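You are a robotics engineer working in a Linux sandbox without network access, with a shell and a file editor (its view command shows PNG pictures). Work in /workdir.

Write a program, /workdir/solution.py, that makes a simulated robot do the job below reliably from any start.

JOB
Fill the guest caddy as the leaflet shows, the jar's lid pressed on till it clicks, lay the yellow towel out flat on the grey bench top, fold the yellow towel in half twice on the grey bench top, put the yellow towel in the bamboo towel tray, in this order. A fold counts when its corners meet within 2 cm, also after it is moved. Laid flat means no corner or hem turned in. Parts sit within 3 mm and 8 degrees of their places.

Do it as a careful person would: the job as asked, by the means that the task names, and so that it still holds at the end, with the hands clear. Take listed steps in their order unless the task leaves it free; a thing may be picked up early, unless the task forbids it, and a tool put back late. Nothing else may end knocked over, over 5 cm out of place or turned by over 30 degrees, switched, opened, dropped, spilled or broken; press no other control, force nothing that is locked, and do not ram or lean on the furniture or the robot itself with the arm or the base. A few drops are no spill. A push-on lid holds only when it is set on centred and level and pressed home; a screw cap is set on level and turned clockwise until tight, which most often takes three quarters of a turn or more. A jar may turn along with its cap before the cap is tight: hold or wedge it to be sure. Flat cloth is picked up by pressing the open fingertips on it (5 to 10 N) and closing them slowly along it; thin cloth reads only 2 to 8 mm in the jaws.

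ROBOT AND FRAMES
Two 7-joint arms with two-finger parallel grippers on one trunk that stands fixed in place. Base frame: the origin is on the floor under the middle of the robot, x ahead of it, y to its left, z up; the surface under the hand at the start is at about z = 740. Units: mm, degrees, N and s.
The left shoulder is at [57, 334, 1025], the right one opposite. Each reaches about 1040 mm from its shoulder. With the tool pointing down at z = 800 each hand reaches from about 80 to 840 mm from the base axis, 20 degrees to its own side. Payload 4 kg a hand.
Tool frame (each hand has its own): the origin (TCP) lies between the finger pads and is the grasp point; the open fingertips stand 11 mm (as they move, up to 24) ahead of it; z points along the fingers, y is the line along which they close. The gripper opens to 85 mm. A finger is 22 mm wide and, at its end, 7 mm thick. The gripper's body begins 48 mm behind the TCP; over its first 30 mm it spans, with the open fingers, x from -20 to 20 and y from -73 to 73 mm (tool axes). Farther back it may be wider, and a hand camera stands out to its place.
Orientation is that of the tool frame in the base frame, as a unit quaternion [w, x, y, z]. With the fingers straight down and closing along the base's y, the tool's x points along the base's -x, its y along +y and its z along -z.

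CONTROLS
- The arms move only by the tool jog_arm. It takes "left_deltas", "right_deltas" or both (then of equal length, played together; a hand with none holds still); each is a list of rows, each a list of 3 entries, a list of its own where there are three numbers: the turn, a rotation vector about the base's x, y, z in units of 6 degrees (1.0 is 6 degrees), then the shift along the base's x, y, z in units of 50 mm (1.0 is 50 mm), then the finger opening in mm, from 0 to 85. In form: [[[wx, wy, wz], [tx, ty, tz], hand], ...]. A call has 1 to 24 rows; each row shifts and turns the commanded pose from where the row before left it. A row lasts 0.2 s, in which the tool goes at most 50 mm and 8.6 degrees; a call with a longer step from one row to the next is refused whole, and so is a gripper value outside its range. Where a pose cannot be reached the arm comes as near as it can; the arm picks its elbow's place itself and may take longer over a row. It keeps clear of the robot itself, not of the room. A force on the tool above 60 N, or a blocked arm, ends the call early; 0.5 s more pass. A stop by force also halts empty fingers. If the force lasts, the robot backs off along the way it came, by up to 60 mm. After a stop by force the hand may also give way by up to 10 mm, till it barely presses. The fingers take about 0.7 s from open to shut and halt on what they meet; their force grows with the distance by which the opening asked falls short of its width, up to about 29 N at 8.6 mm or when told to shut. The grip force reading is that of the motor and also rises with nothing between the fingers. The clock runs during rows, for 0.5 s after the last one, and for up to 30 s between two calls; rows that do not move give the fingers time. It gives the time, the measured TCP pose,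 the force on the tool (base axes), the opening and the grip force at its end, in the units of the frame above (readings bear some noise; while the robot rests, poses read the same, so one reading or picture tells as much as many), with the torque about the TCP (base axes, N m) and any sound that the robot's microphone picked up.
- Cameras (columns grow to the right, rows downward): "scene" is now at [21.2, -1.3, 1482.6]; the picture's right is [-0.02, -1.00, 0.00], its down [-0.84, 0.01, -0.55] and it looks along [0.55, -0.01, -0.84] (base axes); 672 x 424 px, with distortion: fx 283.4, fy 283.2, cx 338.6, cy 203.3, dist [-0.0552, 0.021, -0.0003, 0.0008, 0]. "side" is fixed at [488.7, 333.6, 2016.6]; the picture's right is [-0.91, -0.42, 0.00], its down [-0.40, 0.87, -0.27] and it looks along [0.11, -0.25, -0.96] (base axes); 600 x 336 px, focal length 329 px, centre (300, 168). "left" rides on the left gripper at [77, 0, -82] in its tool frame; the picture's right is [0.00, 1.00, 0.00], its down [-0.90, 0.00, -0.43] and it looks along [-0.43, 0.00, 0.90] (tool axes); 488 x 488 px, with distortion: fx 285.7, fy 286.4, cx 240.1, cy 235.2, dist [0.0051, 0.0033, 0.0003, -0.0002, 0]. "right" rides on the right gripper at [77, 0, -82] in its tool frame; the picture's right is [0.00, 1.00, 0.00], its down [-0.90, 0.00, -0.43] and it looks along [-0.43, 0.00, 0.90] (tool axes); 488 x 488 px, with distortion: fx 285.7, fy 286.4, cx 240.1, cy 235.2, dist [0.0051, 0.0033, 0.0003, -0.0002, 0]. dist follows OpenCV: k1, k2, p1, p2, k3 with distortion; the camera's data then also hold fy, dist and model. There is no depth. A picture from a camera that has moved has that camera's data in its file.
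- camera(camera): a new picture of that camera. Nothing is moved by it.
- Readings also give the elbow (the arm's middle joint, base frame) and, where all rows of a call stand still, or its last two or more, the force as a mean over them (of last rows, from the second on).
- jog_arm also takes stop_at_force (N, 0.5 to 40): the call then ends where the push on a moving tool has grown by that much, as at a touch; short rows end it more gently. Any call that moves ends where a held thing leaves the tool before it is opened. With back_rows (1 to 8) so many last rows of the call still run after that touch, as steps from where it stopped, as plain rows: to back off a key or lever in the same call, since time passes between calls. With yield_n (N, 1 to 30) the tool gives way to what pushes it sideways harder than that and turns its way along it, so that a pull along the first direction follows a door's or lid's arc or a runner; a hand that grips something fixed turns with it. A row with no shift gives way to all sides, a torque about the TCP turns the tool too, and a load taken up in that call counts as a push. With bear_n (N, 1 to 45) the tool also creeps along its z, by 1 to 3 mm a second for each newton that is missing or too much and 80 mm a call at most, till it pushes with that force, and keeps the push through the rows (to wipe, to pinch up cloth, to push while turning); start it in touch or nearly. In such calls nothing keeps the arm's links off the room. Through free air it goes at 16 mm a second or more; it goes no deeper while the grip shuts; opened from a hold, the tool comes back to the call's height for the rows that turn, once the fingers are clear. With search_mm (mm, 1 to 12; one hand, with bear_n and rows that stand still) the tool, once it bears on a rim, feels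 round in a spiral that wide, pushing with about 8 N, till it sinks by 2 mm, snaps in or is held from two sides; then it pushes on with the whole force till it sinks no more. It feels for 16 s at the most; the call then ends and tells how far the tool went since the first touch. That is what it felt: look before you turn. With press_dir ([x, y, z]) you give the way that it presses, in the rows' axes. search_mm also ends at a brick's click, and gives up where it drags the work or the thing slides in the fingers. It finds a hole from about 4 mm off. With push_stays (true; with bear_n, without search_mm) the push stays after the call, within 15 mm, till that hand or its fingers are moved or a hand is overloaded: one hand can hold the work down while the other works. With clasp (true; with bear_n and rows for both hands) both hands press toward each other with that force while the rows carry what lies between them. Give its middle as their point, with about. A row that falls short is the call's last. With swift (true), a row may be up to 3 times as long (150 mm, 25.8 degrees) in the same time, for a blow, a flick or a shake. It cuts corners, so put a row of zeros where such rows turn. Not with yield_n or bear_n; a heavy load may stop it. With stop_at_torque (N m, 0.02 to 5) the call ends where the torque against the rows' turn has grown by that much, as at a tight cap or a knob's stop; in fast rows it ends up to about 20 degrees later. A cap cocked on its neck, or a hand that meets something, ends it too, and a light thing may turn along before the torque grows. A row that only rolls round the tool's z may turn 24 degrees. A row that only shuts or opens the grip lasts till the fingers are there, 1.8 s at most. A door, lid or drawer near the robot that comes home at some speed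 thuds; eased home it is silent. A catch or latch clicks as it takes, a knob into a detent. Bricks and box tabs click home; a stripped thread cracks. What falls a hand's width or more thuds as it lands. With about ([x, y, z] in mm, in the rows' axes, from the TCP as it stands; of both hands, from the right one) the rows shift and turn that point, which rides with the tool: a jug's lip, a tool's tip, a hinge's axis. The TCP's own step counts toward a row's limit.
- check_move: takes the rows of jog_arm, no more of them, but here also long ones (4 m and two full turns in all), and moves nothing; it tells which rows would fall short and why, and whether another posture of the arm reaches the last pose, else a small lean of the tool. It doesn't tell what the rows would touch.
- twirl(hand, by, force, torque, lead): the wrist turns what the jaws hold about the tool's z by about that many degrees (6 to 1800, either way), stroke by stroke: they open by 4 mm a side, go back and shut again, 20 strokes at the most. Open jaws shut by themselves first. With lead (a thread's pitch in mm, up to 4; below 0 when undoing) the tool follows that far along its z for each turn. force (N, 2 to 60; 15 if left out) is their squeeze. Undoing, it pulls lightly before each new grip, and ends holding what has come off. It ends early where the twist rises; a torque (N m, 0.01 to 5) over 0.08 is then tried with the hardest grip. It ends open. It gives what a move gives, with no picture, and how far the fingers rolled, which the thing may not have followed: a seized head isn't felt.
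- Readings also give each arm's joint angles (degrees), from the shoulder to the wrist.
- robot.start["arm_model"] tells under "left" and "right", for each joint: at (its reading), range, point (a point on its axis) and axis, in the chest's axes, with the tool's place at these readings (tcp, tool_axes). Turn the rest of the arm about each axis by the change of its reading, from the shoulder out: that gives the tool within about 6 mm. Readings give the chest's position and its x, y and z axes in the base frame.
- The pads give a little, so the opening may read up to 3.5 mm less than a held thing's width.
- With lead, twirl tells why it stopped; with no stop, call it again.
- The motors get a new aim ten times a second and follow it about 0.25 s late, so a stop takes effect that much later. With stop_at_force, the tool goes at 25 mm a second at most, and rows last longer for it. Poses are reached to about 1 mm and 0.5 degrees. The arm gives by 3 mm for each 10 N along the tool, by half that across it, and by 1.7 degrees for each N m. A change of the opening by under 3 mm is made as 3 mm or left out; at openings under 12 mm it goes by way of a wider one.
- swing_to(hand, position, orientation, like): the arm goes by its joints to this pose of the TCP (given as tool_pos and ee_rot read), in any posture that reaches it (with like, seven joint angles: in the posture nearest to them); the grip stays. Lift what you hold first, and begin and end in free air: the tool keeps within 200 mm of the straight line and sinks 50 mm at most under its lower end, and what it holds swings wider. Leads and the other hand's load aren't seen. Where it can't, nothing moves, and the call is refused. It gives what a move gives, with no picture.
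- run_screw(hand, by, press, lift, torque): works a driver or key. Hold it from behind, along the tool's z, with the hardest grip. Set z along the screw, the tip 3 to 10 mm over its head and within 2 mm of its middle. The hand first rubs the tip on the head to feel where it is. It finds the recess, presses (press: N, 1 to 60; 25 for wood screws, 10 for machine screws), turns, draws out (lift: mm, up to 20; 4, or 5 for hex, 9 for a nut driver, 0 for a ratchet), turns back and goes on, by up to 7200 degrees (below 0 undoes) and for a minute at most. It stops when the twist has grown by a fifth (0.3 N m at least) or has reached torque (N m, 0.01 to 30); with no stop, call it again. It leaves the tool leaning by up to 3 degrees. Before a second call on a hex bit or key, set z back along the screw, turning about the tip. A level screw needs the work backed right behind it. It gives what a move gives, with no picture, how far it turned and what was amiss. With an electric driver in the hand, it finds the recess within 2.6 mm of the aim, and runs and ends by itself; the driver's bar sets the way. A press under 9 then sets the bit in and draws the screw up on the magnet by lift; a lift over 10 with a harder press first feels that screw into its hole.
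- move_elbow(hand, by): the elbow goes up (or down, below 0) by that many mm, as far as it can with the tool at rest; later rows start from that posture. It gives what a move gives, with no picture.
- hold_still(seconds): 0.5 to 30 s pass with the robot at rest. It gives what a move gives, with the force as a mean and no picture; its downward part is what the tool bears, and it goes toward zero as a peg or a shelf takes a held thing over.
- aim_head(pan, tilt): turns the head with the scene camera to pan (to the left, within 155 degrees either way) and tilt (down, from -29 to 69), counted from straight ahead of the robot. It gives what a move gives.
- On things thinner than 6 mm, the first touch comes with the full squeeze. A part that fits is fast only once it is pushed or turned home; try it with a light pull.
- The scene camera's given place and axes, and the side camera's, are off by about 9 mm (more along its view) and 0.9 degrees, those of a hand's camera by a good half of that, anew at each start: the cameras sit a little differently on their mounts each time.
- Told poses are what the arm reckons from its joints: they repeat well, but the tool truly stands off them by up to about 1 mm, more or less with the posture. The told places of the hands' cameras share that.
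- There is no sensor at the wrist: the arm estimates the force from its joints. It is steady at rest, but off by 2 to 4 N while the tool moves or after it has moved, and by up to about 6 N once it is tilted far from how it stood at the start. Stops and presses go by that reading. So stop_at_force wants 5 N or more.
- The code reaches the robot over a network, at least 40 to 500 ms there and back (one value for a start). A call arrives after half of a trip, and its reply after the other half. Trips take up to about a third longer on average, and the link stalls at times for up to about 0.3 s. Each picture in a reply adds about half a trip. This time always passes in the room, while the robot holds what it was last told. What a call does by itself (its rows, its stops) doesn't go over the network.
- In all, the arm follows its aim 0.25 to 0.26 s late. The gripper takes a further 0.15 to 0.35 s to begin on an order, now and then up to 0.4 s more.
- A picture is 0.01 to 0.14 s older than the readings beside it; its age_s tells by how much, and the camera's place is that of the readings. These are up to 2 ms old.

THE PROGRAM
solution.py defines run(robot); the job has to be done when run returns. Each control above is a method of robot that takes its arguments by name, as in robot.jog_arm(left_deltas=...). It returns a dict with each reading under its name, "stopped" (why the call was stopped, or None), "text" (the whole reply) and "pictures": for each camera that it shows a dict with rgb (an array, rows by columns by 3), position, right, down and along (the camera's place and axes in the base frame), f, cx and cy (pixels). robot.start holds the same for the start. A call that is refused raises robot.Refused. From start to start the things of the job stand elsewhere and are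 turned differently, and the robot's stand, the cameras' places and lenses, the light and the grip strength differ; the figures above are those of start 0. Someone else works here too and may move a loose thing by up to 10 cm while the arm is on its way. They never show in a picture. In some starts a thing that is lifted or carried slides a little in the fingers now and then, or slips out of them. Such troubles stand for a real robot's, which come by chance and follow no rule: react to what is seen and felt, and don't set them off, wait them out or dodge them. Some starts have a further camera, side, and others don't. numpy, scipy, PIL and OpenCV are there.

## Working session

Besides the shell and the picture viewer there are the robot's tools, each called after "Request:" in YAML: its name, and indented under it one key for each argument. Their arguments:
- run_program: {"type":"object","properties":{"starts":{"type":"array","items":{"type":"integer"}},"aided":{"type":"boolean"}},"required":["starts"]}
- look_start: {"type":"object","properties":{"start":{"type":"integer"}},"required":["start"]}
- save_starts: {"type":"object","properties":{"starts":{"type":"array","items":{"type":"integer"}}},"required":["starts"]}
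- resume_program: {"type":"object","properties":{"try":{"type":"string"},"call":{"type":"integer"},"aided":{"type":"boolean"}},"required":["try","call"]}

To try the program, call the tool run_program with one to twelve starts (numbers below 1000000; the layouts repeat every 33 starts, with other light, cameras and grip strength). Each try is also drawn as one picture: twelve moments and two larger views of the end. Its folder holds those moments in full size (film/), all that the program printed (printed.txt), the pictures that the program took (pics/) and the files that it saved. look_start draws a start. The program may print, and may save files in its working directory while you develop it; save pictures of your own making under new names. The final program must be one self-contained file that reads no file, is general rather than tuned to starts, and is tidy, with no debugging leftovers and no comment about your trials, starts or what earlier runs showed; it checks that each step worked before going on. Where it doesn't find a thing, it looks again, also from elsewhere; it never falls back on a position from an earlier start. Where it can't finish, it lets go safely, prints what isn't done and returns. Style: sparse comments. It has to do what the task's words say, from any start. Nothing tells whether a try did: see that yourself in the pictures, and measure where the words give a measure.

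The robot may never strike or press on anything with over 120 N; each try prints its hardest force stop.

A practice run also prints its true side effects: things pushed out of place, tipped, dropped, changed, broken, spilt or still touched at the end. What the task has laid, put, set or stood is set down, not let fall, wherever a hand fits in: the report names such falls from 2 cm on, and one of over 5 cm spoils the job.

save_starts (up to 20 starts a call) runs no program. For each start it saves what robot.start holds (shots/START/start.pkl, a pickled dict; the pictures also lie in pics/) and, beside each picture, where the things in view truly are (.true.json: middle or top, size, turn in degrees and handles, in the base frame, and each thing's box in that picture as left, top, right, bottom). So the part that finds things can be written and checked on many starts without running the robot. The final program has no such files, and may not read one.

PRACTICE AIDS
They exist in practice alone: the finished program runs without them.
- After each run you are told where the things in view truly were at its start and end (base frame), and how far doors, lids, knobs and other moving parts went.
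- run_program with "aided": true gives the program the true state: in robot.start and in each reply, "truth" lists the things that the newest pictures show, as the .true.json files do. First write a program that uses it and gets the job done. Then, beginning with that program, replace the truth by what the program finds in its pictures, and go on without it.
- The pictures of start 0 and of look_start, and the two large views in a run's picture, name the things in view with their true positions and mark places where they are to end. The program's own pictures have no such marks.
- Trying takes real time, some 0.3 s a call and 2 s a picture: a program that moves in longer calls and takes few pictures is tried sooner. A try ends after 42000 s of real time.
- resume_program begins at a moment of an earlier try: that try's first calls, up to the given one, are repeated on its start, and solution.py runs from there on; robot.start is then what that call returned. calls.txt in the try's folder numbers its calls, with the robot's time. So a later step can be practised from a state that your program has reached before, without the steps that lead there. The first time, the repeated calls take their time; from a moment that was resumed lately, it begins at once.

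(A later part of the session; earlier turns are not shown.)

```bash
cd /workdir; cat dev/p10_core.py
```

```text
"""Fills the guest caddy, then lays out, folds and puts away the yellow towel.

Lengths are in mm and angles in degrees, in the base frame unless a name says otherwise.
"""
import contextlib
import copy
import functools
import itertools
from collections import namedtuple

import cv2
import numpy as np
from scipy.ndimage import gaussian_filter1d, maximum_filter1d, minimum_filter1d
from scipy.optimize import least_squares
from scipy.spatial.transform import Rotation

X, Y, Z = np.eye(3)
DOWN = np.diag([-1.0, 1.0, -1.0])
BENCH_WIDTH, BENCH_DEPTH, WALL_GAP, FRONT_LIP = 1140.0, 780.0, 17.0, 11.0
CAMERA_AT = np.array([77.0, 0.0, -82.0])
CAMERA_TILT = 25.5
JOINT_STEP = 10.0
PRESS = {"press_dir": [0, 0, -1]}
TOOL_BALLS = np.array([[0, 0, -260, 48], [0, 0, -210, 46], [0, 0, -165, 46], [0, 0, -120, 42], [0, 30, -70, 36],
                       [0, -30, -70, 36], [0, 22, -20, 22], [0, -22, -20, 22], [0, 14, 10, 15], [0, -14, 10, 15],
                       [82, 0, -93, 32], [52, 24, -180, 28], [52, -24, -180, 28]], float)


class Trouble(Exception):
    """A step did not work out."""


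def persist(step, tries, mend=lambda: None):
    """Repeats a step till it works, mending things after each failure."""
    for left in reversed(range(tries)):
        try:
            return step()
        except Trouble as trouble:
            report("Trouble", trouble)
            mend()
            if not left:
                raise


# ---------------------------------------------------------------- geometry

def vec(*parts):
    return np.hstack(parts).astype(float)


def norm(v):
    return float(np.linalg.norm(v))


def unit(v):
    return np.asarray(v, float) / max(norm(v), 1e-9)


def turn(axis, degrees):
    return cv2.Rodrigues(np.asarray(axis, float) * np.radians(degrees))[0]


def rotvec(R):
    return Rotation.from_matrix(R).as_rotvec(degrees=True)


def heading(v):
    return float(np.degrees(np.arctan2(v[1], v[0])))


def toward(degrees):
    return turn(Z, degrees) @ X


def wrap(degrees, period=360.0):
    return (degrees + period / 2) % period - period / 2


def orthonormal(M):
    u, _, v = np.linalg.svd(M)
    return u @ v


def facing(yaw, pitch=0.0):
    """Tool axes with the camera behind a hand that faces yaw; pitch swings the fingers forward."""
    return turn(Z, yaw) @ turn(Y, -pitch) @ DOWN


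def tip_ahead(opening):
    return float(np.interp(opening, [0, 20, 40, 60, 85], [24, 24, 22.5, 19, 11]))


class Pose(namedtuple("Pose", "p R")):
    def __matmul__(self, other):
        return Pose(self.p + self.R @ other.p, self.R @ other.R)

    def inverse(self):
        return Pose(-self.R.T @ self.p, self.R.T)

    def apply(self, points):
        return np.asarray(points, float) @ self.R.T + self.p

    def shifted(self, by):
        return Pose(self.p + by, self.R)

    def at_height(self, z):
        return Pose(vec(self.p[:2], z), self.R)

    def blend(self, other, t):
        return Pose(self.p + t * (other.p - self.p), turn(rotvec(other.R @ self.R.T), t) @ self.R)

    def steps_to(self, other, step, angle):
        return max(norm(other.p - self.p) / step, norm(rotvec(other.R @ self.R.T)) / angle)

    @property
    def yaw(self):
        return heading(self.R[:, 0])


def standing(x, y, z, yaw=0.0):
    return Pose(vec(x, y, z), turn(Z, yaw))


# ---------------------------------------------------------------- arms

class Chain:
    """Kinematics of one arm."""

    def __init__(self, model, chest):
        self.limits = np.array(model["range"], float)
        self.at = np.array(model["at"], float)
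        self.points = np.array(model["point"], float) + chest
        self.axes = np.array([unit(a) for a in model["axis"]])
        self.tool = Pose(vec(model["tcp"]) + chest, orthonormal(np.array(model["tool_axes"]).T))
        self.upright, points, axes = self.forward(np.zeros(7))
        self.signs = np.sign(axes.sum(1))
        self.shoulder = vec(points[0, :2], points[1, 2])
        self.lengths = np.diff(vec(points[1::2, 2], self.upright.p[2]))

    def forward(self, q):
        R, t, points, axes = np.eye(3), np.zeros(3), [], []
        for point, axis, angle in zip(self.points, self.axes, q - self.at):
            points.append(R @ point + t)
            axes.append(R @ axis)
            R = R @ turn(axis, angle)
            t = points[-1] - R @ point
        return Pose(t, R) @ self.tool, np.array(points), np.array(axes)

    def settle(self, q, goal, rounds):
        """Least joint motion onto a pose, as the arm's own controller makes it."""
        for _ in range(rounds):
            pose, points, axes = self.forward(q)
            error = np.concatenate([goal.p - pose.p, 300 * cv2.Rodrigues(goal.R @ pose.R.T)[0].ravel()])
            if norm(error) < 1:
                break
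            J = np.vstack([np.cross(axes, pose.p - points).T, 300 * axes.T])
            q = q + np.degrees(J.T @ np.linalg.solve(J @ J.T + 50 * np.eye(6), error))
        return q, norm(error)

    def follow(self, q, poses):
        """Joint angles along straight moves through the poses, or None if out of reach."""
        track, here = [q], self.forward(q)[0]
        for goal in poses:
            count = int(here.steps_to(goal, 40, 10)) + 1
            for i in range(count):
                q, error = self.settle(q, here.blend(goal, (i + 1) / count), 5)
                if error > 3:
                    return None
                track.append(q)
            here = goal
        return track

    def stations(self, q, poses):
        """Joint angles at each of the poses in turn."""
        return [q := self.follow(q, [pose])[-1] for pose in poses]

    def postures(self, goal):
        """Joint angles that reach a pose, for several places of the elbow."""
        upper, fore, hand = self.lengths
        wrist = goal.p - hand * goal.R[:, 2] - self.shoulder
        span = norm(wrist)
        if not 240 < span < upper + fore - 0.5:
            return
        along = wrist / span
        up = unit(Z - along * along[2])
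        foot = (upper ** 2 - fore ** 2 + span ** 2) / (2 * span)
        for swivel in range(-75, 76, 15):
            elbow = along * foot + turn(along, swivel) @ up * np.sqrt(upper ** 2 - foot ** 2)
            u, f = unit(elbow), unit(wrist - elbow)
            bend = np.degrees(np.arccos(np.clip(u @ f, -1, 1)))
            x = unit(f - u * (u @ f))
            shoulder = np.column_stack([x, np.cross(u, x), u])
            rest = (shoulder @ turn(Y, bend)).T @ goal.R @ self.upright.R.T
            for a, b in itertools.product(self.twists(shoulder), self.twists(rest)):
                q = wrap(vec(a, bend, b) * self.signs)
                if self.margin(q) > 0 and abs(q[0]) < 120 and abs(q[2]) < 130:
                    q, error = self.settle(q, goal, 8)
                    if error < 3:
                        yield q

    @staticmethod
    def twists(R):
        a = vec(heading(R[:2, 2]), np.degrees(np.arccos(np.clip(R[2, 2], -1, 1))), heading((-R[2, 0], R[2, 1])))
        return a, a * [1, -1, 1] + [180, 0, 180]

    def margin(self, q):
        return min((q - self.limits[:, 0]).min(), (self.limits[:, 1] - q).min())

    def body(self, q):
        """Balls (x, y, z, radius) that stand for the arm and its gripper."""
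        pose, points, _ = self.forward(q)
        links = np.vstack([np.linspace(self.shoulder, points[3], 7)[:-1], np.linspace(points[3], points[5], 6)])
        return np.vstack([np.c_[links, np.full(12, 48.0)], np.c_[pose.apply(TOOL_BALLS[:, :3]), TOOL_BALLS[:, 3]]])


def apart(a, b):
    return float((np.linalg.norm(a[:, None, :3] - b[:, :3], axis=2) - a[:, 3:] - b[:, 3]).min())


class Hand:
    """One arm and its gripper."""

    def __init__(self, rig, name):
        self.rig, self.name = rig, name
        self.side = 1 if name == "left" else -1
        self.chain = Chain(rig.state["arm_model"][name], vec(rig.state["chest position"]))
        self.grip = 85.0 if self.opening > 80 else 0.0
        self.mount, self.grey = np.zeros(6), None

    def reading(self, key):
        return self.rig.state[f"{self.name}_{key}"]

    @property
    def pose(self):
        w, x, y, z = self.reading("ee_rot")
        return Pose(vec(self.reading("tool_pos")), Rotation.from_quat([x, y, z, w]).as_matrix())

    @property
    def joints(self):
        return vec(self.reading("joint angles"))

    @property
    def opening(self):
        return self.reading("opening")

    @property
    def force(self):
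        return vec(self.reading("contact_force"))

    def awkwardness(self, q):
        bench = self.rig.bench
        pose, points, _ = self.chain.forward(q)
        elbow, wrist = points[3], points[5]
        gap = min(*bench.room([elbow, wrist, *pose.apply([[0, 0, -150], CAMERA_AT])]) - [50, 46, 42, 25],
                  min(elbow[2], wrist[2]) - bench.z - 100)
        balls = pose.apply(TOOL_BALLS[:, :3])
        near = min([(shape.distance(at, balls) - TOOL_BALLS[:, 3]).min() for shape, at in self.rig.obstacles], default=np.inf)
        return (max(0, 40 - gap) ** 2 / 120 + max(0, 18 - near) ** 2 / 25
                + max(0, 14 - self.chain.margin(q)) ** 2 / 12 + max(0, 10 - abs(q[1])) / 10
                + max(0, 210 - norm(elbow[:2])) / 10 + max(0, 130 - self.side * elbow[1]) / 40)

    def strain(self, track):
        """How awkward a run of postures is, not counting a way out of the first; from 10 on it is not safe."""
        if track is None:
            return np.inf
        costs = [self.awkwardness(q) for q in track]
        while len(costs) > 1 and costs[1] < costs[0] + 0.05:
            del costs[0]
        jump = np.abs(np.diff(track, axis=0)).max() if len(track) > 1 else 0
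        return max(costs) + max(0, jump - 22) / 3

    def eased(self, pose, axis=None):
        """The pose, leant about the fingertips just enough to be well within reach."""
        upper, fore, hand = self.chain.lengths
        tips = pose.apply([0, 0, 24])
        axis = unit(np.cross(tips - self.chain.shoulder, Z)) if axis is None else axis
        for lean in sorted(range(-60, 80, 2), key=abs):
            R = turn(axis, lean) @ pose.R
            wrist = tips - (hand + 24) * R[:, 2] - self.chain.shoulder
            span = norm(wrist)
            if 290 < span < 708:
                inner = np.degrees(np.arccos((span ** 2 + fore ** 2 - upper ** 2) / (2 * span * fore)))
                forearm = turn(unit(np.cross(Z, wrist)), inner) @ unit(wrist)
                if forearm @ R[:, 2] > np.cos(np.radians(103)):
                    return Pose(tips - 24 * R[:, 2], R)
        return pose

    def clear(self, track):
        """Whether a run of postures keeps away from the other arm as it stands."""
        other = self.rig.other(self)
        there = other.chain.body(other.joints)
        gaps = [apart(self.chain.body(q), there) for q in track]
        return min(gaps) > min(12, gaps[0] - 2)

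    def ways(self, poses, limit=10.0):
        """Strain and first joint angles of the ways through the poses, best first."""
        found = []
        for q in self.chain.postures(poses[0]):
            if (q[5] > -25 or self.joints[5] < 0) and self.awkwardness(q) < limit:
                strain = max(self.awkwardness(q), self.strain(self.chain.follow(q, poses[1:])))
                if strain < limit:
                    found.append((strain, q))
        return sorted(found, key=lambda way: way[0] + norm(way[1] - self.joints) / 400)

    def can_swing(self, a, b):
        track = [a + (b - a) * t for t in np.linspace(0, 1, int(np.abs(b - a).max() / 10) + 2)]
        places = np.array([self.chain.forward(q)[0].p for q in track])
        line = np.linspace(places[0], places[-1], len(places))
        return (self.strain(track) < 10 and self.clear(track) and (places - line)[:, 2].min() > -20
                and np.linalg.norm(places - line, axis=1).max() < 70)

    def swing(self, goal, q):
        x, y, z, w = Rotation.from_matrix(goal.R).as_quat()
        self.rig.call("swing_to", hand=self.name, position=goal.p.tolist(), orientation=[w, x, y, z], like=q.tolist())
        if self.rig.stopped:
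            raise Trouble(self.rig.stopped)

    def swing_route(self, a, b, depth=3):
        """Postures that keep a swing from a to b near the straight line."""
        if self.can_swing(a, b):
            return [b]
        if depth == 0:
            return None
        middle = (a + b) / 2
        place = (self.chain.forward(a)[0].p + self.chain.forward(b)[0].p) / 2
        middle, error = self.chain.settle(middle, Pose(place, self.chain.forward(middle)[0].R), 12)
        if error > 3:
            return None
        first, second = self.swing_route(a, middle, depth - 1), self.swing_route(middle, b, depth - 1)
        return first and second and first + second

    def route(self, goal, then=(), heed=True):
        """Strain, arrival posture and swings (none for a straight move) of the best way to a pose."""
        track = self.chain.follow(self.joints, [goal])
        best = np.inf, None, []
        if track is not None and (not heed or self.clear(track)):
            best = max(self.strain(track), self.strain(self.chain.follow(track[-1], then))), track[-1], []
        for strain, q in self.ways([goal, *then], min(10, best[0] - 1.5)) if best[0] > 2 else ():
            swings = self.swing_route(self.joints, q) if heed else [q]
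            if swings:
                return strain + 1.5, q, swings
        return best

    def travel(self, goal, then=(), grip=None):
        """Goes through free air to a pose, in a posture that also suits the poses after it."""
        strain, _, swings = self.route(goal, then)
        if strain >= 10:
            raise Trouble(f"the {self.name} hand has no safe way to {goal.p.round()}")
        for q in swings:
            self.swing(goal if q is swings[-1] else self.chain.forward(q)[0], q)
        if not swings:
            self.move(goal, grip=grip)
        elif grip is not None:
            self.set_grip(grip)

    def move(self, *poses, grip=None, **options):
        if grip is not None:
            self.grip = float(grip)
        self.rig.move({self: poses}, **options)

    def shift(self, by, **options):
        self.move(self.pose.shifted(by), **options)

    def home_in(self, goal, within=0.45, tries=5):
        for _ in range(tries):
            if norm((self.pose.p - goal.p)[:2]) < within and self.pose.steps_to(goal, 1.5, 0.5) < 1:
                return
            self.move(goal)

        if opening != self.grip:
            self.grip = float(opening)
            self.stay(1)

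    def stay(self, rows, **options):
        self.rig.play({self: [(self.pose, self.grip)] * rows}, **options)

    def park(self):
        self.travel(self.eased(Pose(self.rig.bench.at(170, self.side * 360, 280), facing(self.side * 80))))

    def look(self):
        view = View(self.rig.picture(self.name), self)
        if self.grey is None:
            self.grey = view.grey(self.rig.bench)
        return view

    def look_at(self, target, yaw, pitch, distance):
        """Takes a picture with a point in the middle of the part that the fingers leave free."""
        for aside, more in itertools.product((0, -25, 25, -50, 50), (0, 12, -12, 24)):
            R = facing(yaw + aside, pitch + more)
            pose = Pose(target - R @ (CAMERA_AT + distance * turn(Y, -10) @ Z), R)
            if self.route(pose)[0] < 5:
                self.travel(pose, grip=85)
                return self.look()
        raise Trouble(f"the {self.name} hand cannot look at {target.round()}")


class Rig:
    """The robot, with its newest readings."""

    def __init__(self, robot):
        self.robot = robot
        self.state = dict(robot.start)
        self.stopped, self.sounds = None, []
        self.hands = self.left, self.right = Hand(self, "left"), Hand(self, "right")
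        self.views = [View(picture) for name, picture in self.state["pictures"].items() if name not in ("left", "right")]
        self.bench, self.obstacles = find_bench(self.views), []

    def leave_walls(self):
        for hand in self.hands:
            if self.bench.room(hand.pose.p) < 120:
                hand.shift(hand.side * Y * (self.bench.room(hand.pose.p) - 120))

    def resurvey(self, views):
        self.views += views
        self.bench = find_bench(self.views, self.bench)
        report("bench", vars(self.bench))

    def call(self, control, **arguments):
        try:
            reply = getattr(self.robot, control)(**arguments)
        except self.robot.Refused as refusal:
            raise Trouble(f"{control} was refused: {refusal}") from refusal
        self.state.update(reply)
        self.stopped = reply.get("stopped")
        if reply.get("heard"):
            self.sounds.append(str(reply["heard"]))
        return reply

    def picture(self, camera):
        return self.call("camera", camera=camera)["pictures"][camera]

    def wait(self, seconds):
        self.call("hold_still", seconds=seconds)

    def other(self, hand):
        return self.left if hand is self.right else self.right

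    def play(self, tracks, **options):
        """Plays a list of (pose, opening) for each hand, one entry to a row."""
        rows = {}
        for hand, track in tracks.items():
            before = [hand.pose] + [pose for pose, _ in track]
            rows[f"{hand.name}_deltas"] = [
                [(rotvec(b.R @ a.R.T) / 6).tolist(), ((b.p - a.p) / 50).tolist(), float(np.clip(opening, 0, 85))]
                for a, (b, opening) in zip(before, track)]
            hand.grip = float(track[-1][1])
        for first in range(0, len(track), 24):
            self.call("jog_arm", **{key: value[first:first + 24] for key, value in rows.items()}, **options)
            if self.stopped:
                break

    def move(self, paths, step=40.0, angle=8.0, may_stop=False, roughly=False, **options):
        """Moves the hands together, in straight lines through equally many poses."""
        paths = {hand: [hand.pose, *path] for hand, path in paths.items()}
        legs = [max(path[i].steps_to(path[i + 1], step, angle) for path in paths.values())
                for i in range(len(next(iter(paths.values()))) - 1)]
        marks = np.cumsum([0, *np.maximum(legs, 1e-6)])

        def pose_at(hand, time):
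            t = np.interp(time, marks, np.arange(len(marks)))
            i = min(int(t), len(legs) - 1)
            return paths[hand][i].blend(paths[hand][i + 1], t - i)

        # Rows that ask for fast joints make the arm throw its elbow outward, so they are shortened.
        times = np.linspace(0, marks[-1], int(np.ceil(marks[-1])) + 1)
        effort = np.ones(len(times) - 1)
        for hand in paths:
            track = [hand.joints]
            for time in times[1:]:
                track.append(hand.chain.settle(track[-1], pose_at(hand, time), 5)[0])
            effort = np.maximum(effort, np.abs(np.diff(track, axis=0)).max(1) / JOINT_STEP)
        spent = np.cumsum([0, *np.minimum(effort, 4)])
        times = np.interp(np.linspace(0, spent[-1], int(np.ceil(spent[-1] - 1e-6)) + 1)[1:], spent, times)
        self.play({hand: [(pose_at(hand, time), hand.grip) for time in times] for hand in paths}, **options)
        if self.stopped and not may_stop and "stop_at_force" not in options:
            raise Trouble(self.stopped)
        short = {hand: path[-1:] for hand, path in paths.items() if hand.pose.steps_to(path[-1], 15, 6) > 1}
        if short and not (self.stopped or roughly or "bear_n" in options):
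            self.move(short, step, angle, may_stop, True, **options)
            for hand, (goal,) in short.items():
                if not self.stopped and hand.pose.steps_to(goal, 15, 6) > 1:
                    raise Trouble(f"the {hand.name} hand fell short of {goal.p.round()}")


class Bench:
    """The bench top, which has walls at its sides and back."""

    def __init__(self, front, left, z):
        self.front, self.left, self.z = front, left, z

    @property
    def right(self):
        return self.left - BENCH_WIDTH

    @property
    def middle(self):
        return self.left - BENCH_WIDTH / 2

    def at(self, x, y, height=0.0):
        return vec(self.front + x, self.middle + y, self.z + height)

    def room(self, points):
        """How far points are from the walls, and from whatever leans on the back one."""
        x, y, z = np.transpose(points)
        back = self.front + np.minimum(BENCH_DEPTH, 585 + 0.7 * (z - self.z))
        return np.minimum(BENCH_WIDTH / 2 - abs(y - self.middle), back - x)
```

```bash
cd /workdir; for s in 166 170 176 197; do echo == $s; grep -E "LAY|FACE|fold1|Trouble" runs/054_start$s/log.txt | cut -c1-150 | awk 'NR<=14 || NR>=26'; done
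```

```text
== 166
FACE cw
LAY hang | -11.0 2.0 66.0 -17.0 6.0 66.0 | 5.0 0.0 24.0 -0.9 [0, 0]
LAY foot | 57.0 5.0 10.0 57.0 6.0 10.0 | 12.0 2.0 3.0 -1.1 [0, 0]
LAY back | 43.0 4.0 5.0 36.0 3.0 6.0 | 12.0 2.0 3.0 -1.1 [0, 0]
LAY {xb:40,e:0,t:0,r:0} | 44.0 5.0 4.0 37.0 3.0 6.0 | 12.0 2.0 3.0 -1.1 [0, 0]
LAY foot | 58.0 5.0 9.0 57.0 5.0 10.0 | 13.0 3.0 3.0 -1.3 [0, 0]
LAY back | 33.0 11.0 5.0 40.0 9.0 6.0 | 10.0 10.0 3.0 1.8 [0, 0]
LAY {xb:40,e:14,t:0,r:0} | 34.0 9.0 4.0 40.0 8.0 6.0 | 12.0 10.0 3.0 1.4 [0, 0]
LAY foot | 58.0 6.0 10.0 57.0 5.0 10.0 | 13.0 5.0 3.0 -1.1 [0, 0]
LAY back | 37.0 8.0 5.0 25.0 10.0 6.0 | 11.0 11.0 3.0 1.7 [0, 0]
LAY {xb:20,e:14,t:0,r:0} | 38.0 10.0 3.0 26.0 11.0 6.0 | 11.0 10.0 3.0 1.7 [0, 0]
LAY foot | 58.0 7.0 10.0 58.0 6.0 9.0 | 13.0 5.0 3.0 -1.1 [0, 0]
LAY back | 48.0 10.0 5.0 46.0 8.0 6.0 | 13.0 12.0 3.0 2.0 [0, 0]
LAY {xb:60,e:14,t:0,r:0} | 51.0 7.0 5.0 49.0 7.0 6.0 | 13.0 12.0 3.0 1.9 [0, 0]
LAY {xb:40,e:-14,t:0,r:0} | 35.0 3.0 6.0 46.0 3.0 6.0 | 10.0 -3.0 3.0 -3.4 [0, 0]
LAY foot | 58.0 10.0 9.0 57.0 7.0 9.0 | 12.0 1.0 3.0 -1.3 [0, 0]
LAY back | 40.0 13.0 4.0 41.0 12.0 6.0 | 9.0 7.0 3.0 1.9 [0, 0]
LAY {xb:40,e:14,t:0,r:0} | 41.0 11.0 1.0 42.0 12.0 6.0 | 9.0 6.0 3.0 1.1 [0, 0]
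LAY down | 40.0 11.0 3.0 41.0 11.0 6.0 | 12.0 2.0 3.0 2.5 [0, 0]
LAY open | 40.0 11.0 2.0 41.0 12.0 6.0 | 13.0 1.0 3.0 2.7 [0, 0]
LAY free | 40.0 11.0 2.0 41.0 12.0 6.0 | 13.0 1.0 3.0 2.7 []
  > fold1 [[517, -37], [354, -11], [315, -306], [453, -346]] [165. 297. 143. 316.] 17
SCORE fold1 t 422.6 open 0.41 top 781.0 spread 312 pairs [41, 43] [[352, -12, 743], [314, -308, 743], [356, -301, 749], [393, -6, 745]]
== 170
FACE cw
LAY hang | -12.0 2.0 67.0 -12.0 2.0 66.0 | -4.0 -1.0 24.0 -2.6 [0, 0]
LAY foot | 58.0 4.0 8.0 55.0 4.0 10.0 | 12.0 -3.0 3.0 -0.2 [0, 0]
LAY back | 46.0 4.0 5.0 43.0 4.0 6.0 | 11.0 -3.0 3.0 -0.4 [0, 0]
LAY {xb:40,e:0,t:0,r:0} | 47.0 4.0 6.0 42.0 3.0 6.0 | 12.0 -3.0 3.0 -0.2 [0, 0]
LAY foot | 59.0 5.0 8.0 56.0 3.0 8.0 | 12.0 -3.0 3.0 -0.2 [0, 0]
LAY back | 41.0 11.0 5.0 37.0 7.0 6.0 | 9.0 5.0 3.0 3.4 [0, 0]
LAY {xb:40,e:14,t:0,r:0} | 42.0 10.0 4.0 38.0 7.0 6.0 | 10.0 4.0 3.0 3.1 [0, 0]
LAY foot | 57.0 6.0 8.0 55.0 4.0 9.0 | 13.0 -2.0 3.0 0.0 [0, 0]
LAY back | 42.0 10.0 5.0 26.0 8.0 6.0 | 10.0 6.0 3.0 2.8 [0, 0]
LAY {xb:20,e:14,t:0,r:0} | 43.0 9.0 3.0 27.0 8.0 6.0 | 10.0 5.0 3.0 2.8 [0, 0]
LAY foot | 58.0 6.0 8.0 56.0 4.0 8.0 | 11.0 -1.0 3.0 -0.2 [0, 0]
LAY back | 59.0 7.0 4.0 49.0 5.0 6.0 | 10.0 7.0 3.0 3.4 [0, 0]
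LAY {xb:60,e:14,t:0,r:0} | 56.0 7.0 4.0 52.0 5.0 6.0 | 11.0 6.0 3.0 3.2 [0, 0]
LAY {xb:40,e:-14,t:0,r:0} | 43.0 7.0 6.0 42.0 4.0 6.0 | 9.0 -12.0 3.0 -1.3 [0, 0]
LAY foot | 60.0 10.0 7.0 52.0 8.0 9.0 | 10.0 -8.0 3.0 0.6 [0, 0]
LAY back | 50.0 14.0 5.0 38.0 11.0 6.0 | 8.0 0.0 3.0 4.2 [0, 0]
LAY {xb:40,e:14,t:0,r:0} | 52.0 13.0 3.0 40.0 12.0 6.0 | 8.0 -2.0 3.0 3.4 [0, 0]
LAY down | 52.0 13.0 4.0 39.0 12.0 6.0 | 11.0 -3.0 3.0 3.2 [0, 0]
LAY open | 52.0 13.0 4.0 39.0 13.0 6.0 | 15.0 -4.0 3.0 2.8 [0, 0]
LAY free | 52.0 13.0 4.0 39.0 13.0 6.0 | 15.0 -4.0 3.0 2.8 []
  > fold1 [[510, -41], [345, -16], [307, -309], [452, -346]] [166. 295. 150. 310.] 18
SCORE fold1 t 416.6 open 0.41 top 775.0 spread 313 pairs [41, 53] [[344, -17, 743], [307, -311, 743], [347, -303, 749], [397, -11, 747]]
== 176
FACE cw
LAY hang | -15.0 2.0 66.0 -10.0 2.0 66.0 | -7.0 3.0 25.0 -2.8 [0, 0]
LAY foot | 53.0 2.0 13.0 56.0 5.0 9.0 | 15.0 3.0 4.0 -1.5 [0, 0]
LAY back | 34.0 2.0 5.0 51.0 5.0 6.0 | 15.0 4.0 4.0 -1.5 [0, 0]
LAY {xb:40,e:0,t:0,r:0} | 37.0 2.0 4.0 50.0 5.0 5.0 | 15.0 4.0 4.0 -1.5 [0, 0]
LAY foot | 53.0 4.0 10.0 56.0 5.0 6.0 | 22.0 1.0 4.0 -1.1 [0, 0]
LAY back | 49.0 6.0 5.0 40.0 8.0 5.0 | 17.0 10.0 4.0 1.5 [0, 0]
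LAY {xb:40,e:14,t:0,r:0} | 50.0 7.0 5.0 40.0 7.0 5.0 | 17.0 9.0 4.0 0.9 [0, 0]
LAY foot | 53.0 4.0 9.0 57.0 4.0 7.0 | 20.0 4.0 4.0 -2.1 [0, 0]
LAY back | 34.0 9.0 5.0 25.0 9.0 5.0 | 16.0 10.0 4.0 0.9 [0, 0]
LAY {xb:20,e:14,t:0,r:0} | 34.0 9.0 5.0 25.0 9.0 5.0 | 16.0 8.0 4.0 0.8 [0, 0]
LAY foot | 54.0 5.0 9.0 55.0 7.0 7.0 | 20.0 4.0 4.0 -2.0 [0, 0]
LAY back | 42.0 9.0 4.0 41.0 8.0 5.0 | 17.0 12.0 4.0 1.1 [0, 0]
LAY {xb:60,e:14,t:0,r:0} | 41.0 6.0 4.0 41.0 7.0 5.0 | 19.0 11.0 4.0 0.5 [0, 0]
LAY {xb:40,e:-14,t:0,r:0} | 35.0 2.0 6.0 43.0 2.0 5.0 | 21.0 -7.0 4.0 -3.6 [0, 0]
LAY foot | 52.0 8.0 6.0 54.0 7.0 7.0 | 23.0 -3.0 4.0 -1.1 [0, 0]
LAY back | 48.0 11.0 5.0 34.0 10.0 5.0 | 21.0 6.0 4.0 2.1 [0, 0]
LAY {xb:40,e:14,t:0,r:0} | 48.0 11.0 4.0 35.0 10.0 6.0 | 21.0 6.0 3.0 1.7 [0, 0]
LAY down | 47.0 10.0 4.0 35.0 11.0 5.0 | 22.0 3.0 4.0 2.5 [0, 0]
LAY open | 47.0 10.0 4.0 34.0 12.0 5.0 | 25.0 -2.0 4.0 3.8 [1, 0]
LAY free | 47.0 10.0 4.0 34.0 12.0 5.0 | 25.0 -2.0 4.0 3.8 []
  > fold1 [[513, -31], [353, -1], [319, -294], [450, -331]] [163. 296. 136. 307.] 18
SCORE fold1 t 348.1 open 0.39 top 774.0 spread 311 pairs [36, 48] [[351, 3, 743], [319, -293, 744], [354, -285, 749], [399, 8, 747]]
== 197
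FACE cw
LAY hang | -13.0 5.0 67.0 -25.0 6.0 69.0 | 5.0 -5.0 24.0 -1.6 [0, 0]
LAY foot | 59.0 5.0 4.0 57.0 7.0 11.0 | 11.0 -4.0 6.0 0.0 [0, 0]
LAY back | 37.0 6.0 2.0 41.0 6.0 6.0 | 12.0 -5.0 6.0 -0.2 [0, 0]
LAY {xb:40,e:0,t:0,r:0} | 37.0 6.0 -1.0 41.0 6.0 6.0 | 12.0 -5.0 6.0 -0.2 [0, 0]
LAY foot | 59.0 7.0 2.0 59.0 5.0 10.0 | 14.0 -6.0 6.0 -0.0 [0, 0]
LAY back | 39.0 10.0 0.0 32.0 9.0 6.0 | 11.0 3.0 6.0 3.8 [0, 0]
LAY {xb:40,e:14,t:0,r:0} | 41.0 10.0 -2.0 33.0 9.0 6.0 | 12.0 1.0 6.0 3.2 [0, 0]
LAY foot | 58.0 7.0 3.0 59.0 5.0 9.0 | 13.0 -4.0 6.0 0.2 [0, 0]
LAY back | 46.0 10.0 1.0 23.0 11.0 6.0 | 10.0 3.0 6.0 2.8 [0, 0]
LAY {xb:20,e:14,t:0,r:0} | 46.0 10.0 0.0 24.0 10.0 6.0 | 11.0 1.0 6.0 2.3 [0, 0]
LAY foot | 59.0 8.0 2.0 60.0 6.0 10.0 | 12.0 -3.0 6.0 -0.6 [0, 0]
LAY back | 54.0 11.0 0.0 41.0 8.0 6.0 | 11.0 5.0 6.0 3.0 [0, 0]
LAY {xb:60,e:14,t:0,r:0} | 53.0 9.0 -1.0 42.0 8.0 6.0 | 12.0 2.0 6.0 1.6 [0, 0]
LAY {xb:40,e:-14,t:0,r:0} | 35.0 6.0 2.0 49.0 6.0 6.0 | 12.0 -12.0 5.0 -1.1 [0, 0]
LAY foot | 61.0 12.0 1.0 58.0 9.0 10.0 | 12.0 -10.0 6.0 0.8 [0, 0]
LAY back | 44.0 14.0 1.0 33.0 12.0 6.0 | 10.0 -0.0 6.0 4.6 [0, 0]
LAY {xb:40,e:14,t:0,r:0} | 44.0 14.0 -1.0 34.0 12.0 6.0 | 11.0 -3.0 6.0 3.4 [0, 0]
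LAY down | 44.0 13.0 0.0 35.0 13.0 6.0 | 11.0 -4.0 6.0 3.6 [0, 0]
LAY open | 44.0 13.0 0.0 34.0 13.0 6.0 | 12.0 -4.0 6.0 4.0 [0, 0]
LAY free | 44.0 13.0 0.0 34.0 13.0 6.0 | 12.0 -4.0 6.0 4.0 []
  > fold1 [[504, 48], [341, 68], [312, -224], [478, -244]] [163. 294. 167. 293.] 20
SCORE fold1 t 409.5 open 0.43 top 778.0 spread 311 pairs [36, 46] [[341, 70, 748], [310, -224, 743], [345, -215, 749], [386, 78, 748]]
```

```bash
cd /workdir; cat dev/pick.py; for s in 166 170 176 197; do ls runs/054_start$s/pics | tail -2 | head -1; done; ls runs/054_start166/
```

```text
import cv2,numpy as np,glob,re,sys
# pick.py RUN cols size x0,y0,w  start:#n ... : chosen pictures by log number
def pic(d,n):
    log=open(d+'/log.txt').read().split('\n'); cams=[l for l in log if re.match(r'#\d+ camera',l)]
    fs=[f for f in sorted(glob.glob(d+'/pics/*.png')) if not f.split('/')[-1].startswith('000')][-len(cams):]
    return next((f,l) for f,l in zip(fs,cams) if l.startswith(f'#{n} '))
if __name__=='__main__':
    run,cols,sz=sys.argv[1],int(sys.argv[2]),int(sys.argv[3]); x,y,w=map(int,sys.argv[4].split(',')); ims=[]
    for a in sys.argv[5:]:
        s,ns=a.split(':')
        for n in ns.split(','):
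            f,l=pic(f'/workdir/runs/{run}_start{s}',n); im=cv2.imread(f)
            im=im[60:400,230:570] if 'scene' in f else im[y:y+w,x:x+w]
            im=cv2.resize(im,(sz,sz),interpolation=cv2.INTER_CUBIC); cv2.putText(im,f'{s} #{n}',(3,12),0,.45,(0,0,255)); ims.append(im)
            print(s,n,re.sub(r"[',()]","",l.split(' ',3)[3]).replace('] [','|'))
    while len(ims)%cols: ims.append(ims[0]*0)
    cv2.imwrite('/workdir/v/a.png',np.vstack([np.hstack(ims[i:i+cols]) for i in range(0,len(ims),cols)]))
247_right.json
255_right.json
240_right.json
243_right.json
calls.txt
film
film.png
log.txt
pics
printed.txt
solution.py
```

```bash
cd /workdir; python3 - <<'E'
import cv2,numpy as np
fs=['runs/054_start166/pics/247_right.png','runs/054_start170/pics/255_right.png','runs/054_start176/pics/240_right.png','runs/054_start197/pics/243_right.png']
ims=[cv2.imread(f)[40:420,50:440] for f in fs]
cv2.imwrite('v/a.png',np.vstack([np.hstack(ims[:2]),np.hstack(ims[2:])]))
E
```

```text
(no output)
```

View /workdir/v/a.png

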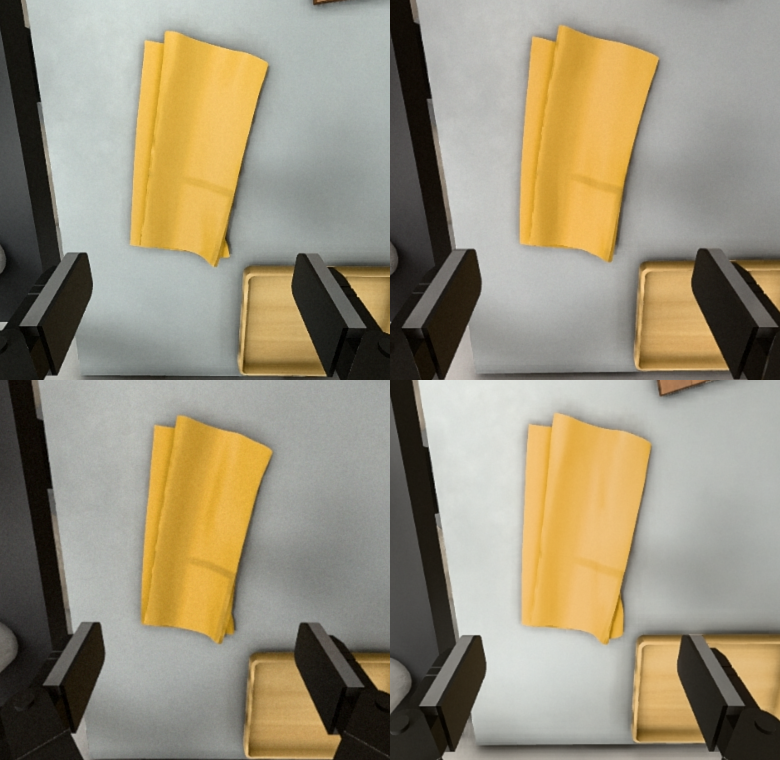

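```bash
cd /workdir; cat dev/lay.py; python3 dev/lay.py 054 167 179 181 182 186 193 | cut -c1-200; python3 dev/folds.py 049 | cut -c1-200
```

```text
import sys,glob,re,numpy as np,collections
T=collections.OrderedDict(); names=[]
for d in sorted(glob.glob(f'/workdir/runs/{sys.argv[1]}_start*')):
    log=open(d+'/log.txt').read(); s=d.split('start')[-1]
    if 'FACE' not in log or (sys.argv[2:] and s not in sys.argv[2:]): continue
    names.append(s+re.search(r'FACE (\w+)',log)[1]); seen=collections.Counter()
    for m in re.finditer(r'LAY (\S+) \| (.*?) \|',log):
        seen[m[1]]+=1; v=np.array(m[2].split(),float)
        T.setdefault(m[1]+"'"*(seen[m[1]]-1),{})[names[-1]]=v
print(' '*16,*['%-12s'%n for n in names])
for k,r in T.items():
    if k.startswith(('foot','back')): continue
    a=np.array(list(r.values())); e=(a[:,1]+a[:,4])/2
    print('%-16s'%k[:22],*['%+3.0f%+3.0f%+4.0f  '%(r[n][0],r[n][3],(r[n][1]+r[n][4])/2) if n in r else ' '*12 for n in names],'| %+.0f %+.0f %+.0f ~%.0f'%(np.median(a[:,0]),np.median(a[:,3]),np.median(e),e.std()))
                 167cw        179cw        181cw        182cw        186cw        193cw       
hang             -16-24  -4   -15-13  +4    -3 -2  +0   -34-14  +0   -32 -6  +7   -13-10  -4   | -16 -12 +0 ~4
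{}               -15 +6  -5    -8 -8  +4   -10 +2  +0    -3 -9  +2    +2-17  +8    -1 +7  -3   | -6 -3 +1 ~4
{span:4}         -16 +7  -4    -6 -6  +2   -13 +2  -1    -3 +3  -2    +8 -2  +9    -3 +7  -4   | -4 +2 -1 ~4
{tl:30,tr:30}     -7 -6  +4   -14-17  +4   -16-20  +4    -7 -3  +4   -12-19 +10    -2 -2  +2   | -10 -12 +4 ~2
{tl:30,tr:80}     -7 -0  +1   -12 -8  +2   -14 -4  +2    -5 +2  -0   -20 -7  +6    -4 +4  -1   | -10 -2 +1 ~2
{tl:0,tr:80}     -10 +4  -1   -12 -5  -0   -13 -6  +1    -9 +5  -2   -19 -3  +4   -13 +4  -4   | -12 +0 -1 ~3
{lat:60}          -8 +1  +0    -3 -8  +4    -7 -6  +4    -2 -4  +3    +7-17 +16   -12-17  +3   | -5 -7 +3 ~5
{lat:-60}        -35-42  -2    -3 -6  +0    -9 +3  +1   -11 +5  -3    +6 -6 +10   -18 -2  -4   | -10 -4 -1 ~5
{line:22}         -2-41  +2    -2-11  +2    +8-10 +10    +5-24  +3   +15-20 +12    +2 +3  +2   | +4 -16 +3 ~4
{line:-22}       -35 +6  -3   -38 -8  +3   -24 +7  -2   -10 +5  +2   -10 -6  +4   -29 +1  +0   | -26 +3 +1 ~3
{yaw:25}          -5 +7  -2    -1 -8  +2    +5 +6  +5    +1 +5  +2   +12 -9 +10    +3 +3  +0   | +2 +4 +2 ~4
{yaw:-25}         -9 +0  -0   -10 -5  +2   -12 -2  +4   -15 -5  +2    -0 -5  +8    -5 -4  +2   | -10 -4 +2 ~3
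{roll:14}         -7 +8  -6    -1 -4  +1    -6 -9  +0    -4 +6  -0    +5-13  +9    -2+10  -4   | -3 +1 -0 ~5
{roll:-14}        -7 +4  -2    -6 -3  +2   -14 -4  +4   -14 +6  +3    -7 -5 +10    -0 +2  +2   | -7 -0 +3 ~4
{span:-16}       -16 +3  -8    -4-18  +2   -13-11  -1    -5 -3  -2    +3 -9  +8    -7-11  -2   | -6 -10 -2 ~5
{}'              -11 +4  -6    -3 -6  +1   -10 -2  +0    -5 -2  +2    +8-10 +11    -2 -9  +0   | -4 -4 +1 ~5
down              -9 +4  -6    -3 -5  +0   -10 -2  +0    -4 -0  +1    +7-10 +10    -2 -9  +0   | -4 -4 +0 ~5
free              -9 +4  -6    -3 -5  +2   -11 -2  +0    -4 -0  +1    +7-10 +10    -2 -9  +0   | -4 -4 +1 ~5
132|T0 B0|t200|F1 L -6 +6 R -7 +4 w296 [201 301 201 300]|F2 R -7+16 mid +9 +2 R1-q +9 -0 moved -1 -7 sp18 [205 159 192 134]|s18|t22
133|T0 B0|t207|F1 L-17 -6 R +4 -8 w295 [202 301 194 296]|F2 R +1+29 mid -8-12 R1-q +1 -7 moved -3-10 sp35 [201 164 196 145]|s36|t32
134|T0 B0|t223|F1 L-15 -2 R +4 -6 w295 [200 300 197 299]|F2 R -4+31 mid -6-14 R1-q +0 -4 moved -1 -6 sp33 [203 161 193 142]|s33|t32
137|T0 B0|t229|F1 L -5 +3 R -6 +2 w296 [201 302 203 299]|F2 R-12+24 mid +5 -8 R1-q +0 -5 moved -3 -6 sp26 [208 160 201 132]|s26|t27
144|T0 B0|t231|F1 L-11 +0 R -2 -4 w293 [202 301 199 301]|F2 R -9+27 mid -5-10 R1-q -3 -6 moved +0 -9 sp28 [207 162 196 144]|s29|t27
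148|T0 B0|t214|F1 L-15 +2 R -0 -1 w295 [201 302 200 297]|F2 R +4+26 mid +2 -3 R1-q+12 +8 moved -1 -1 sp26 [215 152 193 129]|s25|t27
149|T0 B0|t211|F1 L-13 +1 R +5 -2 w295 [202 302 197 299]|F2 R -5+31 mid-10-17 R1-q -2 -4 moved +2 -1 sp35 [207 162 195 143]|s36|t35
156|T1 B0|t331 acw|F1 L+19+30 R -9+30 w297 [185 327 188 303]|F2 R -9 +0 mid +6-16 R1-q-10-34 moved -2 -3 sp36 [183 177 202 161]
164|T0 B0|t230|F1 L-20 +2 R-11 -2 w294 [203 301 201 300]|F2 R -8+22 mid+21 -4 R1-q+26 +4 moved -1 -3 sp38 [203 142 204 158]|s38|t132
```

```bash
cd /workdir; cat dev/x42.py dev/x45.py | cut -c1-260; echo ------; cat dev/x44.py | cut -c1-260
```

```text
MOCK='V' in os.environ
class V: short=3; H=45; e=0; final=14; press=0; under2=True; sag=0; tilt=0; truth=False; pics=False
def own(): return np.array(TRUTH['yellow towel']['own_corners'],float)[:,:2]
def frame_of(left,right,z): return standing(*(left+right)/2,z,heading(left-right)-90)
def snap(w):
    if V.pics: w.rig.picture('left')
def sight_corner(w,hand,expected,z):
    view=hand.look()
    if MOCK: return expected
    o=see_towel([view],w.bench,z,[w.tray.apply(BAMBOO.points),w.caddy.apply(FULL_CADDY.points)])
    cs=[c for c in (o.corners if o else []) if norm(c.p-expected)<60]
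    c=min(cs,key=lambda c:norm(c.p-expected),default=None); t=min(own(),key=lambda p:norm(p-expected))
    report('corner',hand.name,c and (c.p,round(c.angle),round(c.inward)),'true',t,'expected',expected)
    return t if V.truth and norm(t-expected)<30 else c.p if c else expected
def fold_under(w,pinches,home,berth,length,width,e,thick):
    rig=w.rig; z=w.bench.z
    local={h:home.inverse().apply(vec(p.p,z)+p.sweep)[:2] for h,p in pinches.items()}
    depth=np.mean([l[0] for l in local.values()]); free,half=length-depth,length/2; top=free-half
    def at(frame,st): return lambda hold:[Spot(frame.apply([a+local[hold.hand][0]-depth,local[hold.hand][1],0])[:2],h,frame.yaw,t) for a,h,t in st]
    lift=at(home,[(depth,70,0),(depth+30,0.55*free,0)])
    lay=at(berth,[(-35,free+45,0),(-15,free,0),(half*1.38,top-14,0),(half+15,top-8,10),(half-0.34*top,0.94*top+thick,20)])
    arc=[(half-(top-V.sag*np.sin(np.radians(2*a)))*np.cos(np.radians(a)),(top-V.sag*np.sin(np.radians(2*a)))*np.sin(np.radians(a))+thick,t) for a,t in ((55,V.tilt*.7),(35,V.tilt))]+[(depth+V.short,V.final+thick,V.tilt)]
    w.pinch(lambda hold:lift(hold)+lay(hold)+at(berth,arc)(hold),pinches)
    w.carry(lambda hold:lift(hold)+lay(hold),slice(3),step=30); rig.wait(1)
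    w.carry(lay,slice(1,3),step=20); w.carry(lay,slice(3,None),step=20)
    seen={h:sight_corner(w,h,berth.apply([0,np.sign(l[1])*width/2,0])[:2],z+thick) for h,l in local.items()}
    a,b=sorted(seen,key=lambda h:-local[h][1]); goal=frame_of(seen[a],seen[b],z)
    report('goal',berth.inverse().apply(goal.p),round(goal.yaw-berth.yaw,1),round(norm(seen[a]-seen[b])))
    phi=-0.7*e/half; goal=goal@standing(0,e,0,np.degrees(phi))
    w.carry(at(goal,arc),step=12); snap(w)
    report('tilts',[round(float(np.degrees(np.arcsin(-hold.along[2])))) for hold in w.holds.values()])
    rig.play({h:[(h.pose.shifted(-hold.along*(g/2-4)+h.pose.R[:,2]*(24-tip_ahead(g))),g) for g in (16,26,36,46,56,66,76,76,76)] for h,hold in w.holds.items()}); snap(w)
    w.withdraw(*pinches)
    return goal
def halve(w,quad):
    berth=standing(*w.at(V.H,0),w.bench.z); home=frame_of(*quad.points[1:3],w.bench.z)
    pinches={h:Pinch(quad.points[i]+31*flat(home.yaw)-11*h.side*flat(home.yaw+90),home.yaw) for h,i in ((w.left,1),(w.right,2))}
    goal=fold_under(w,pinches,home,berth,quad.sides[::2].mean(),quad.sides[3],V.e,3)
    snap(w); w.left.park()
    return w.survey(w.right,goal.apply([95,0,0])[:2],-90,330,7).quad(goal.yaw)
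_quarter=TowelWork.quarter
def quarter(w,quad,width):
    if not V.under2: return _quarter(w,quad,width)
    start,end=quad.points[1:3]; along=heading(end-start); ahead,behind=flat(along),flat(along+90)
    home=standing(*start+HALVED_DEPTH/2*behind,w.bench.z,along); berth=standing(*w.at(V.H,0),w.bench.z)
    pinches={h:Pinch(start+32*ahead+i*behind,along,6,78,5) for h,i in ((w.right,15),(w.left,HALVED_DEPTH-30))}
    goal=fold_under(w,pinches,home,berth,width,HALVED_DEPTH,0,9)
    snap(w); w.left.park()
    return w.survey(w.right,goal.apply([75,0,0])[:2],-90,230,12).quad(goal.yaw-90)
TowelWork.halve,TowelWork.quarter=halve,quarter
def setup(robot):
    rig=Rig(robot); RIG.append(rig); b=rig.bench=truth_bench(robot)
    c=TRUTH['walnut guest caddy']; w=TowelWork(rig,standing(*c['centre'][:2],740,c['yaw'])); w.lane=b.middle-165
    w.tray=standing(*b.at(420,-440))
    return w
MOCK='V' in os.environ
class V: e=11; final=16; short=3; sag=0; tilt=48; truth=False; pics=False; H=535; rot=0.7
def own(): return np.array(TRUTH['yellow towel']['own_corners'],float)[:,:2]
def frame_of(left,right,z): return standing(*(left+right)/2,z,heading(left-right)-90)
def snap(w):
    if V.pics: w.rig.picture('left')
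def sight_corner(w,hand,expected,z):
    view=hand.look()
    if MOCK: return expected
    o=see_towel([view],w.bench,z,[w.tray.apply(BAMBOO.points),w.caddy.apply(FULL_CADDY.points)])
    cs=[c for c in (o.corners if o else []) if norm(c.p-expected)<60]
    c=min(cs,key=lambda c:norm(c.p-expected),default=None); t=min(own(),key=lambda p:norm(p-expected))
    report('corner',hand.name,c and (c.p,round(c.angle),round(c.inward)),'true',t,'expected',expected)
    return t if V.truth and norm(t-expected)<50 else c.p if c else expected
def turn_over(w,ahead):
    w.rig.play({hand: [(hand.pose.shifted(-hold.along * (opening / 2 - 6) + Z * max(0, hold.along[2] * (opening - 12))), opening)
                       for opening in (24, 36, 48, 60, 70, 70, 70, 70)] for hand, hold in w.holds.items()}); snap(w)
    w.rig.move({hand: [hand.eased(hand.pose.shifted(run * ahead + rise * Z)) for run, rise in ((45, 32), (70, 45))] for hand in w.holds}, step=8); snap(w)
def halve(w,quad):
    print('CARRY'); rig=w.rig; z=w.bench.z
    home=frame_of(quad.points[0],quad.points[3],z); berth=standing(V.H,w.lane,z); length,width=quad.sides[::2].mean(),quad.sides[3]
    pinches={h:Pinch(home.apply([-31,h.side*(width/2-11),0])[:2],home.yaw+180) for h in rig.hands}
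    depth=53; half=length/2; top=half-depth
    def at(frame,st): return lambda hold:[Spot(frame.apply([a,hold.hand.side*(width/2-11),0])[:2],h,frame.yaw+180,t) for a,h,t in st]
    def arc(a,t): r=top-V.sag*np.sin(np.radians(2*a)); return half-r*np.cos(np.radians(a)),r*np.sin(np.radians(a)),t
    lift=at(home,[(-depth,70,0)]); over=at(berth,[(140,250,0),(half,top,0),arc(70,0),arc(48,0)])
    down=[arc(40,V.tilt*.8),(depth+V.short+10,V.final+25,V.tilt),(depth+V.short,V.final,V.tilt)]; away=[(30,72,V.tilt),(5,85,V.tilt),(25,170,V.tilt*.4)]
    w.pinch(lambda hold:lift(hold)+over(hold)+at(berth,down+away)(hold),pinches)
    w.carry(lambda hold:lift(hold)+over(hold),slice(2),step=25); w.carry(over,slice(1,None),step=18)
    seen=[sight_corner(w,h,berth.apply([0,h.side*width/2,0])[:2],z+3) for h in rig.hands]; hem=frame_of(*seen,z)
    report('goal',berth.inverse().apply(hem.p),round(hem.yaw-berth.yaw,1),round(norm(seen[0]-seen[1])))
    goal=hem@standing(0,V.e,0,-np.degrees(V.rot*V.e/half))
    w.carry(at(goal,down),step=12); snap(w)
    report('tilts',[round(float(np.degrees(np.arcsin(-hold.along[2])))) for hold in w.holds.values()])
    turn_over(w,-hem.R[:,0]); w.carry(at(goal,away),slice(2,None)); w.holds.clear(); snap(w)
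    if not MOCK: rig.picture('right'); score('fold0')
    end=standing(*w.bench.at(135,-125),BERTH_YAW)
    frames=[Pose(hem.blend(end,t).p,hem.blend(end,r).R) for t,r in ((0.3,0),(0.6,0.1),(0.85,0.5),(1,1))]
    spot=lambda f,h:f.apply([28,h.side*(width/2-28),0])[:2]
    path=lambda hold:[Spot(spot(f,hold.hand),11,f.yaw) for f in frames]
    w.reach(path,{h:Pinch(spot(hem,h),hem.yaw,9,0) for h in rig.hands}); w.carry(path,step=12,bear_n=5,**PRESS); w.withdraw(*rig.hands)
    w.left.park()
    return w.survey(w.right,end.apply([95,0,0])[:2],BERTH_YAW-90,330,7).quad(BERTH_YAW)
TowelWork.halve=halve
def setup(robot):
    rig=Rig(robot); RIG.append(rig); b=rig.bench=truth_bench(robot)
    c=TRUTH['walnut guest caddy']; w=TowelWork(rig,standing(*c['centre'][:2],740,c['yaw'])); w.lane=b.middle-165
    w.tray=standing(*b.at(420,-440))
    return w
------
@guarded
def run(robot):
    w=setup(robot); w.rig.picture('scene'); score('flat')
    q=Quad(np.array([[685,-21],[288,-27],[289,-322],[687,-315.]]),0,0)
    h=w.halve(q); show('fold1',h); c=own()
    if max(norm(c[0]-c[3]),norm(c[1]-c[2]))>22: return
    h=h._replace(points=h.points+[1,9])
    show('fold2',w.quarter(h,294))
CAP=1e9
```

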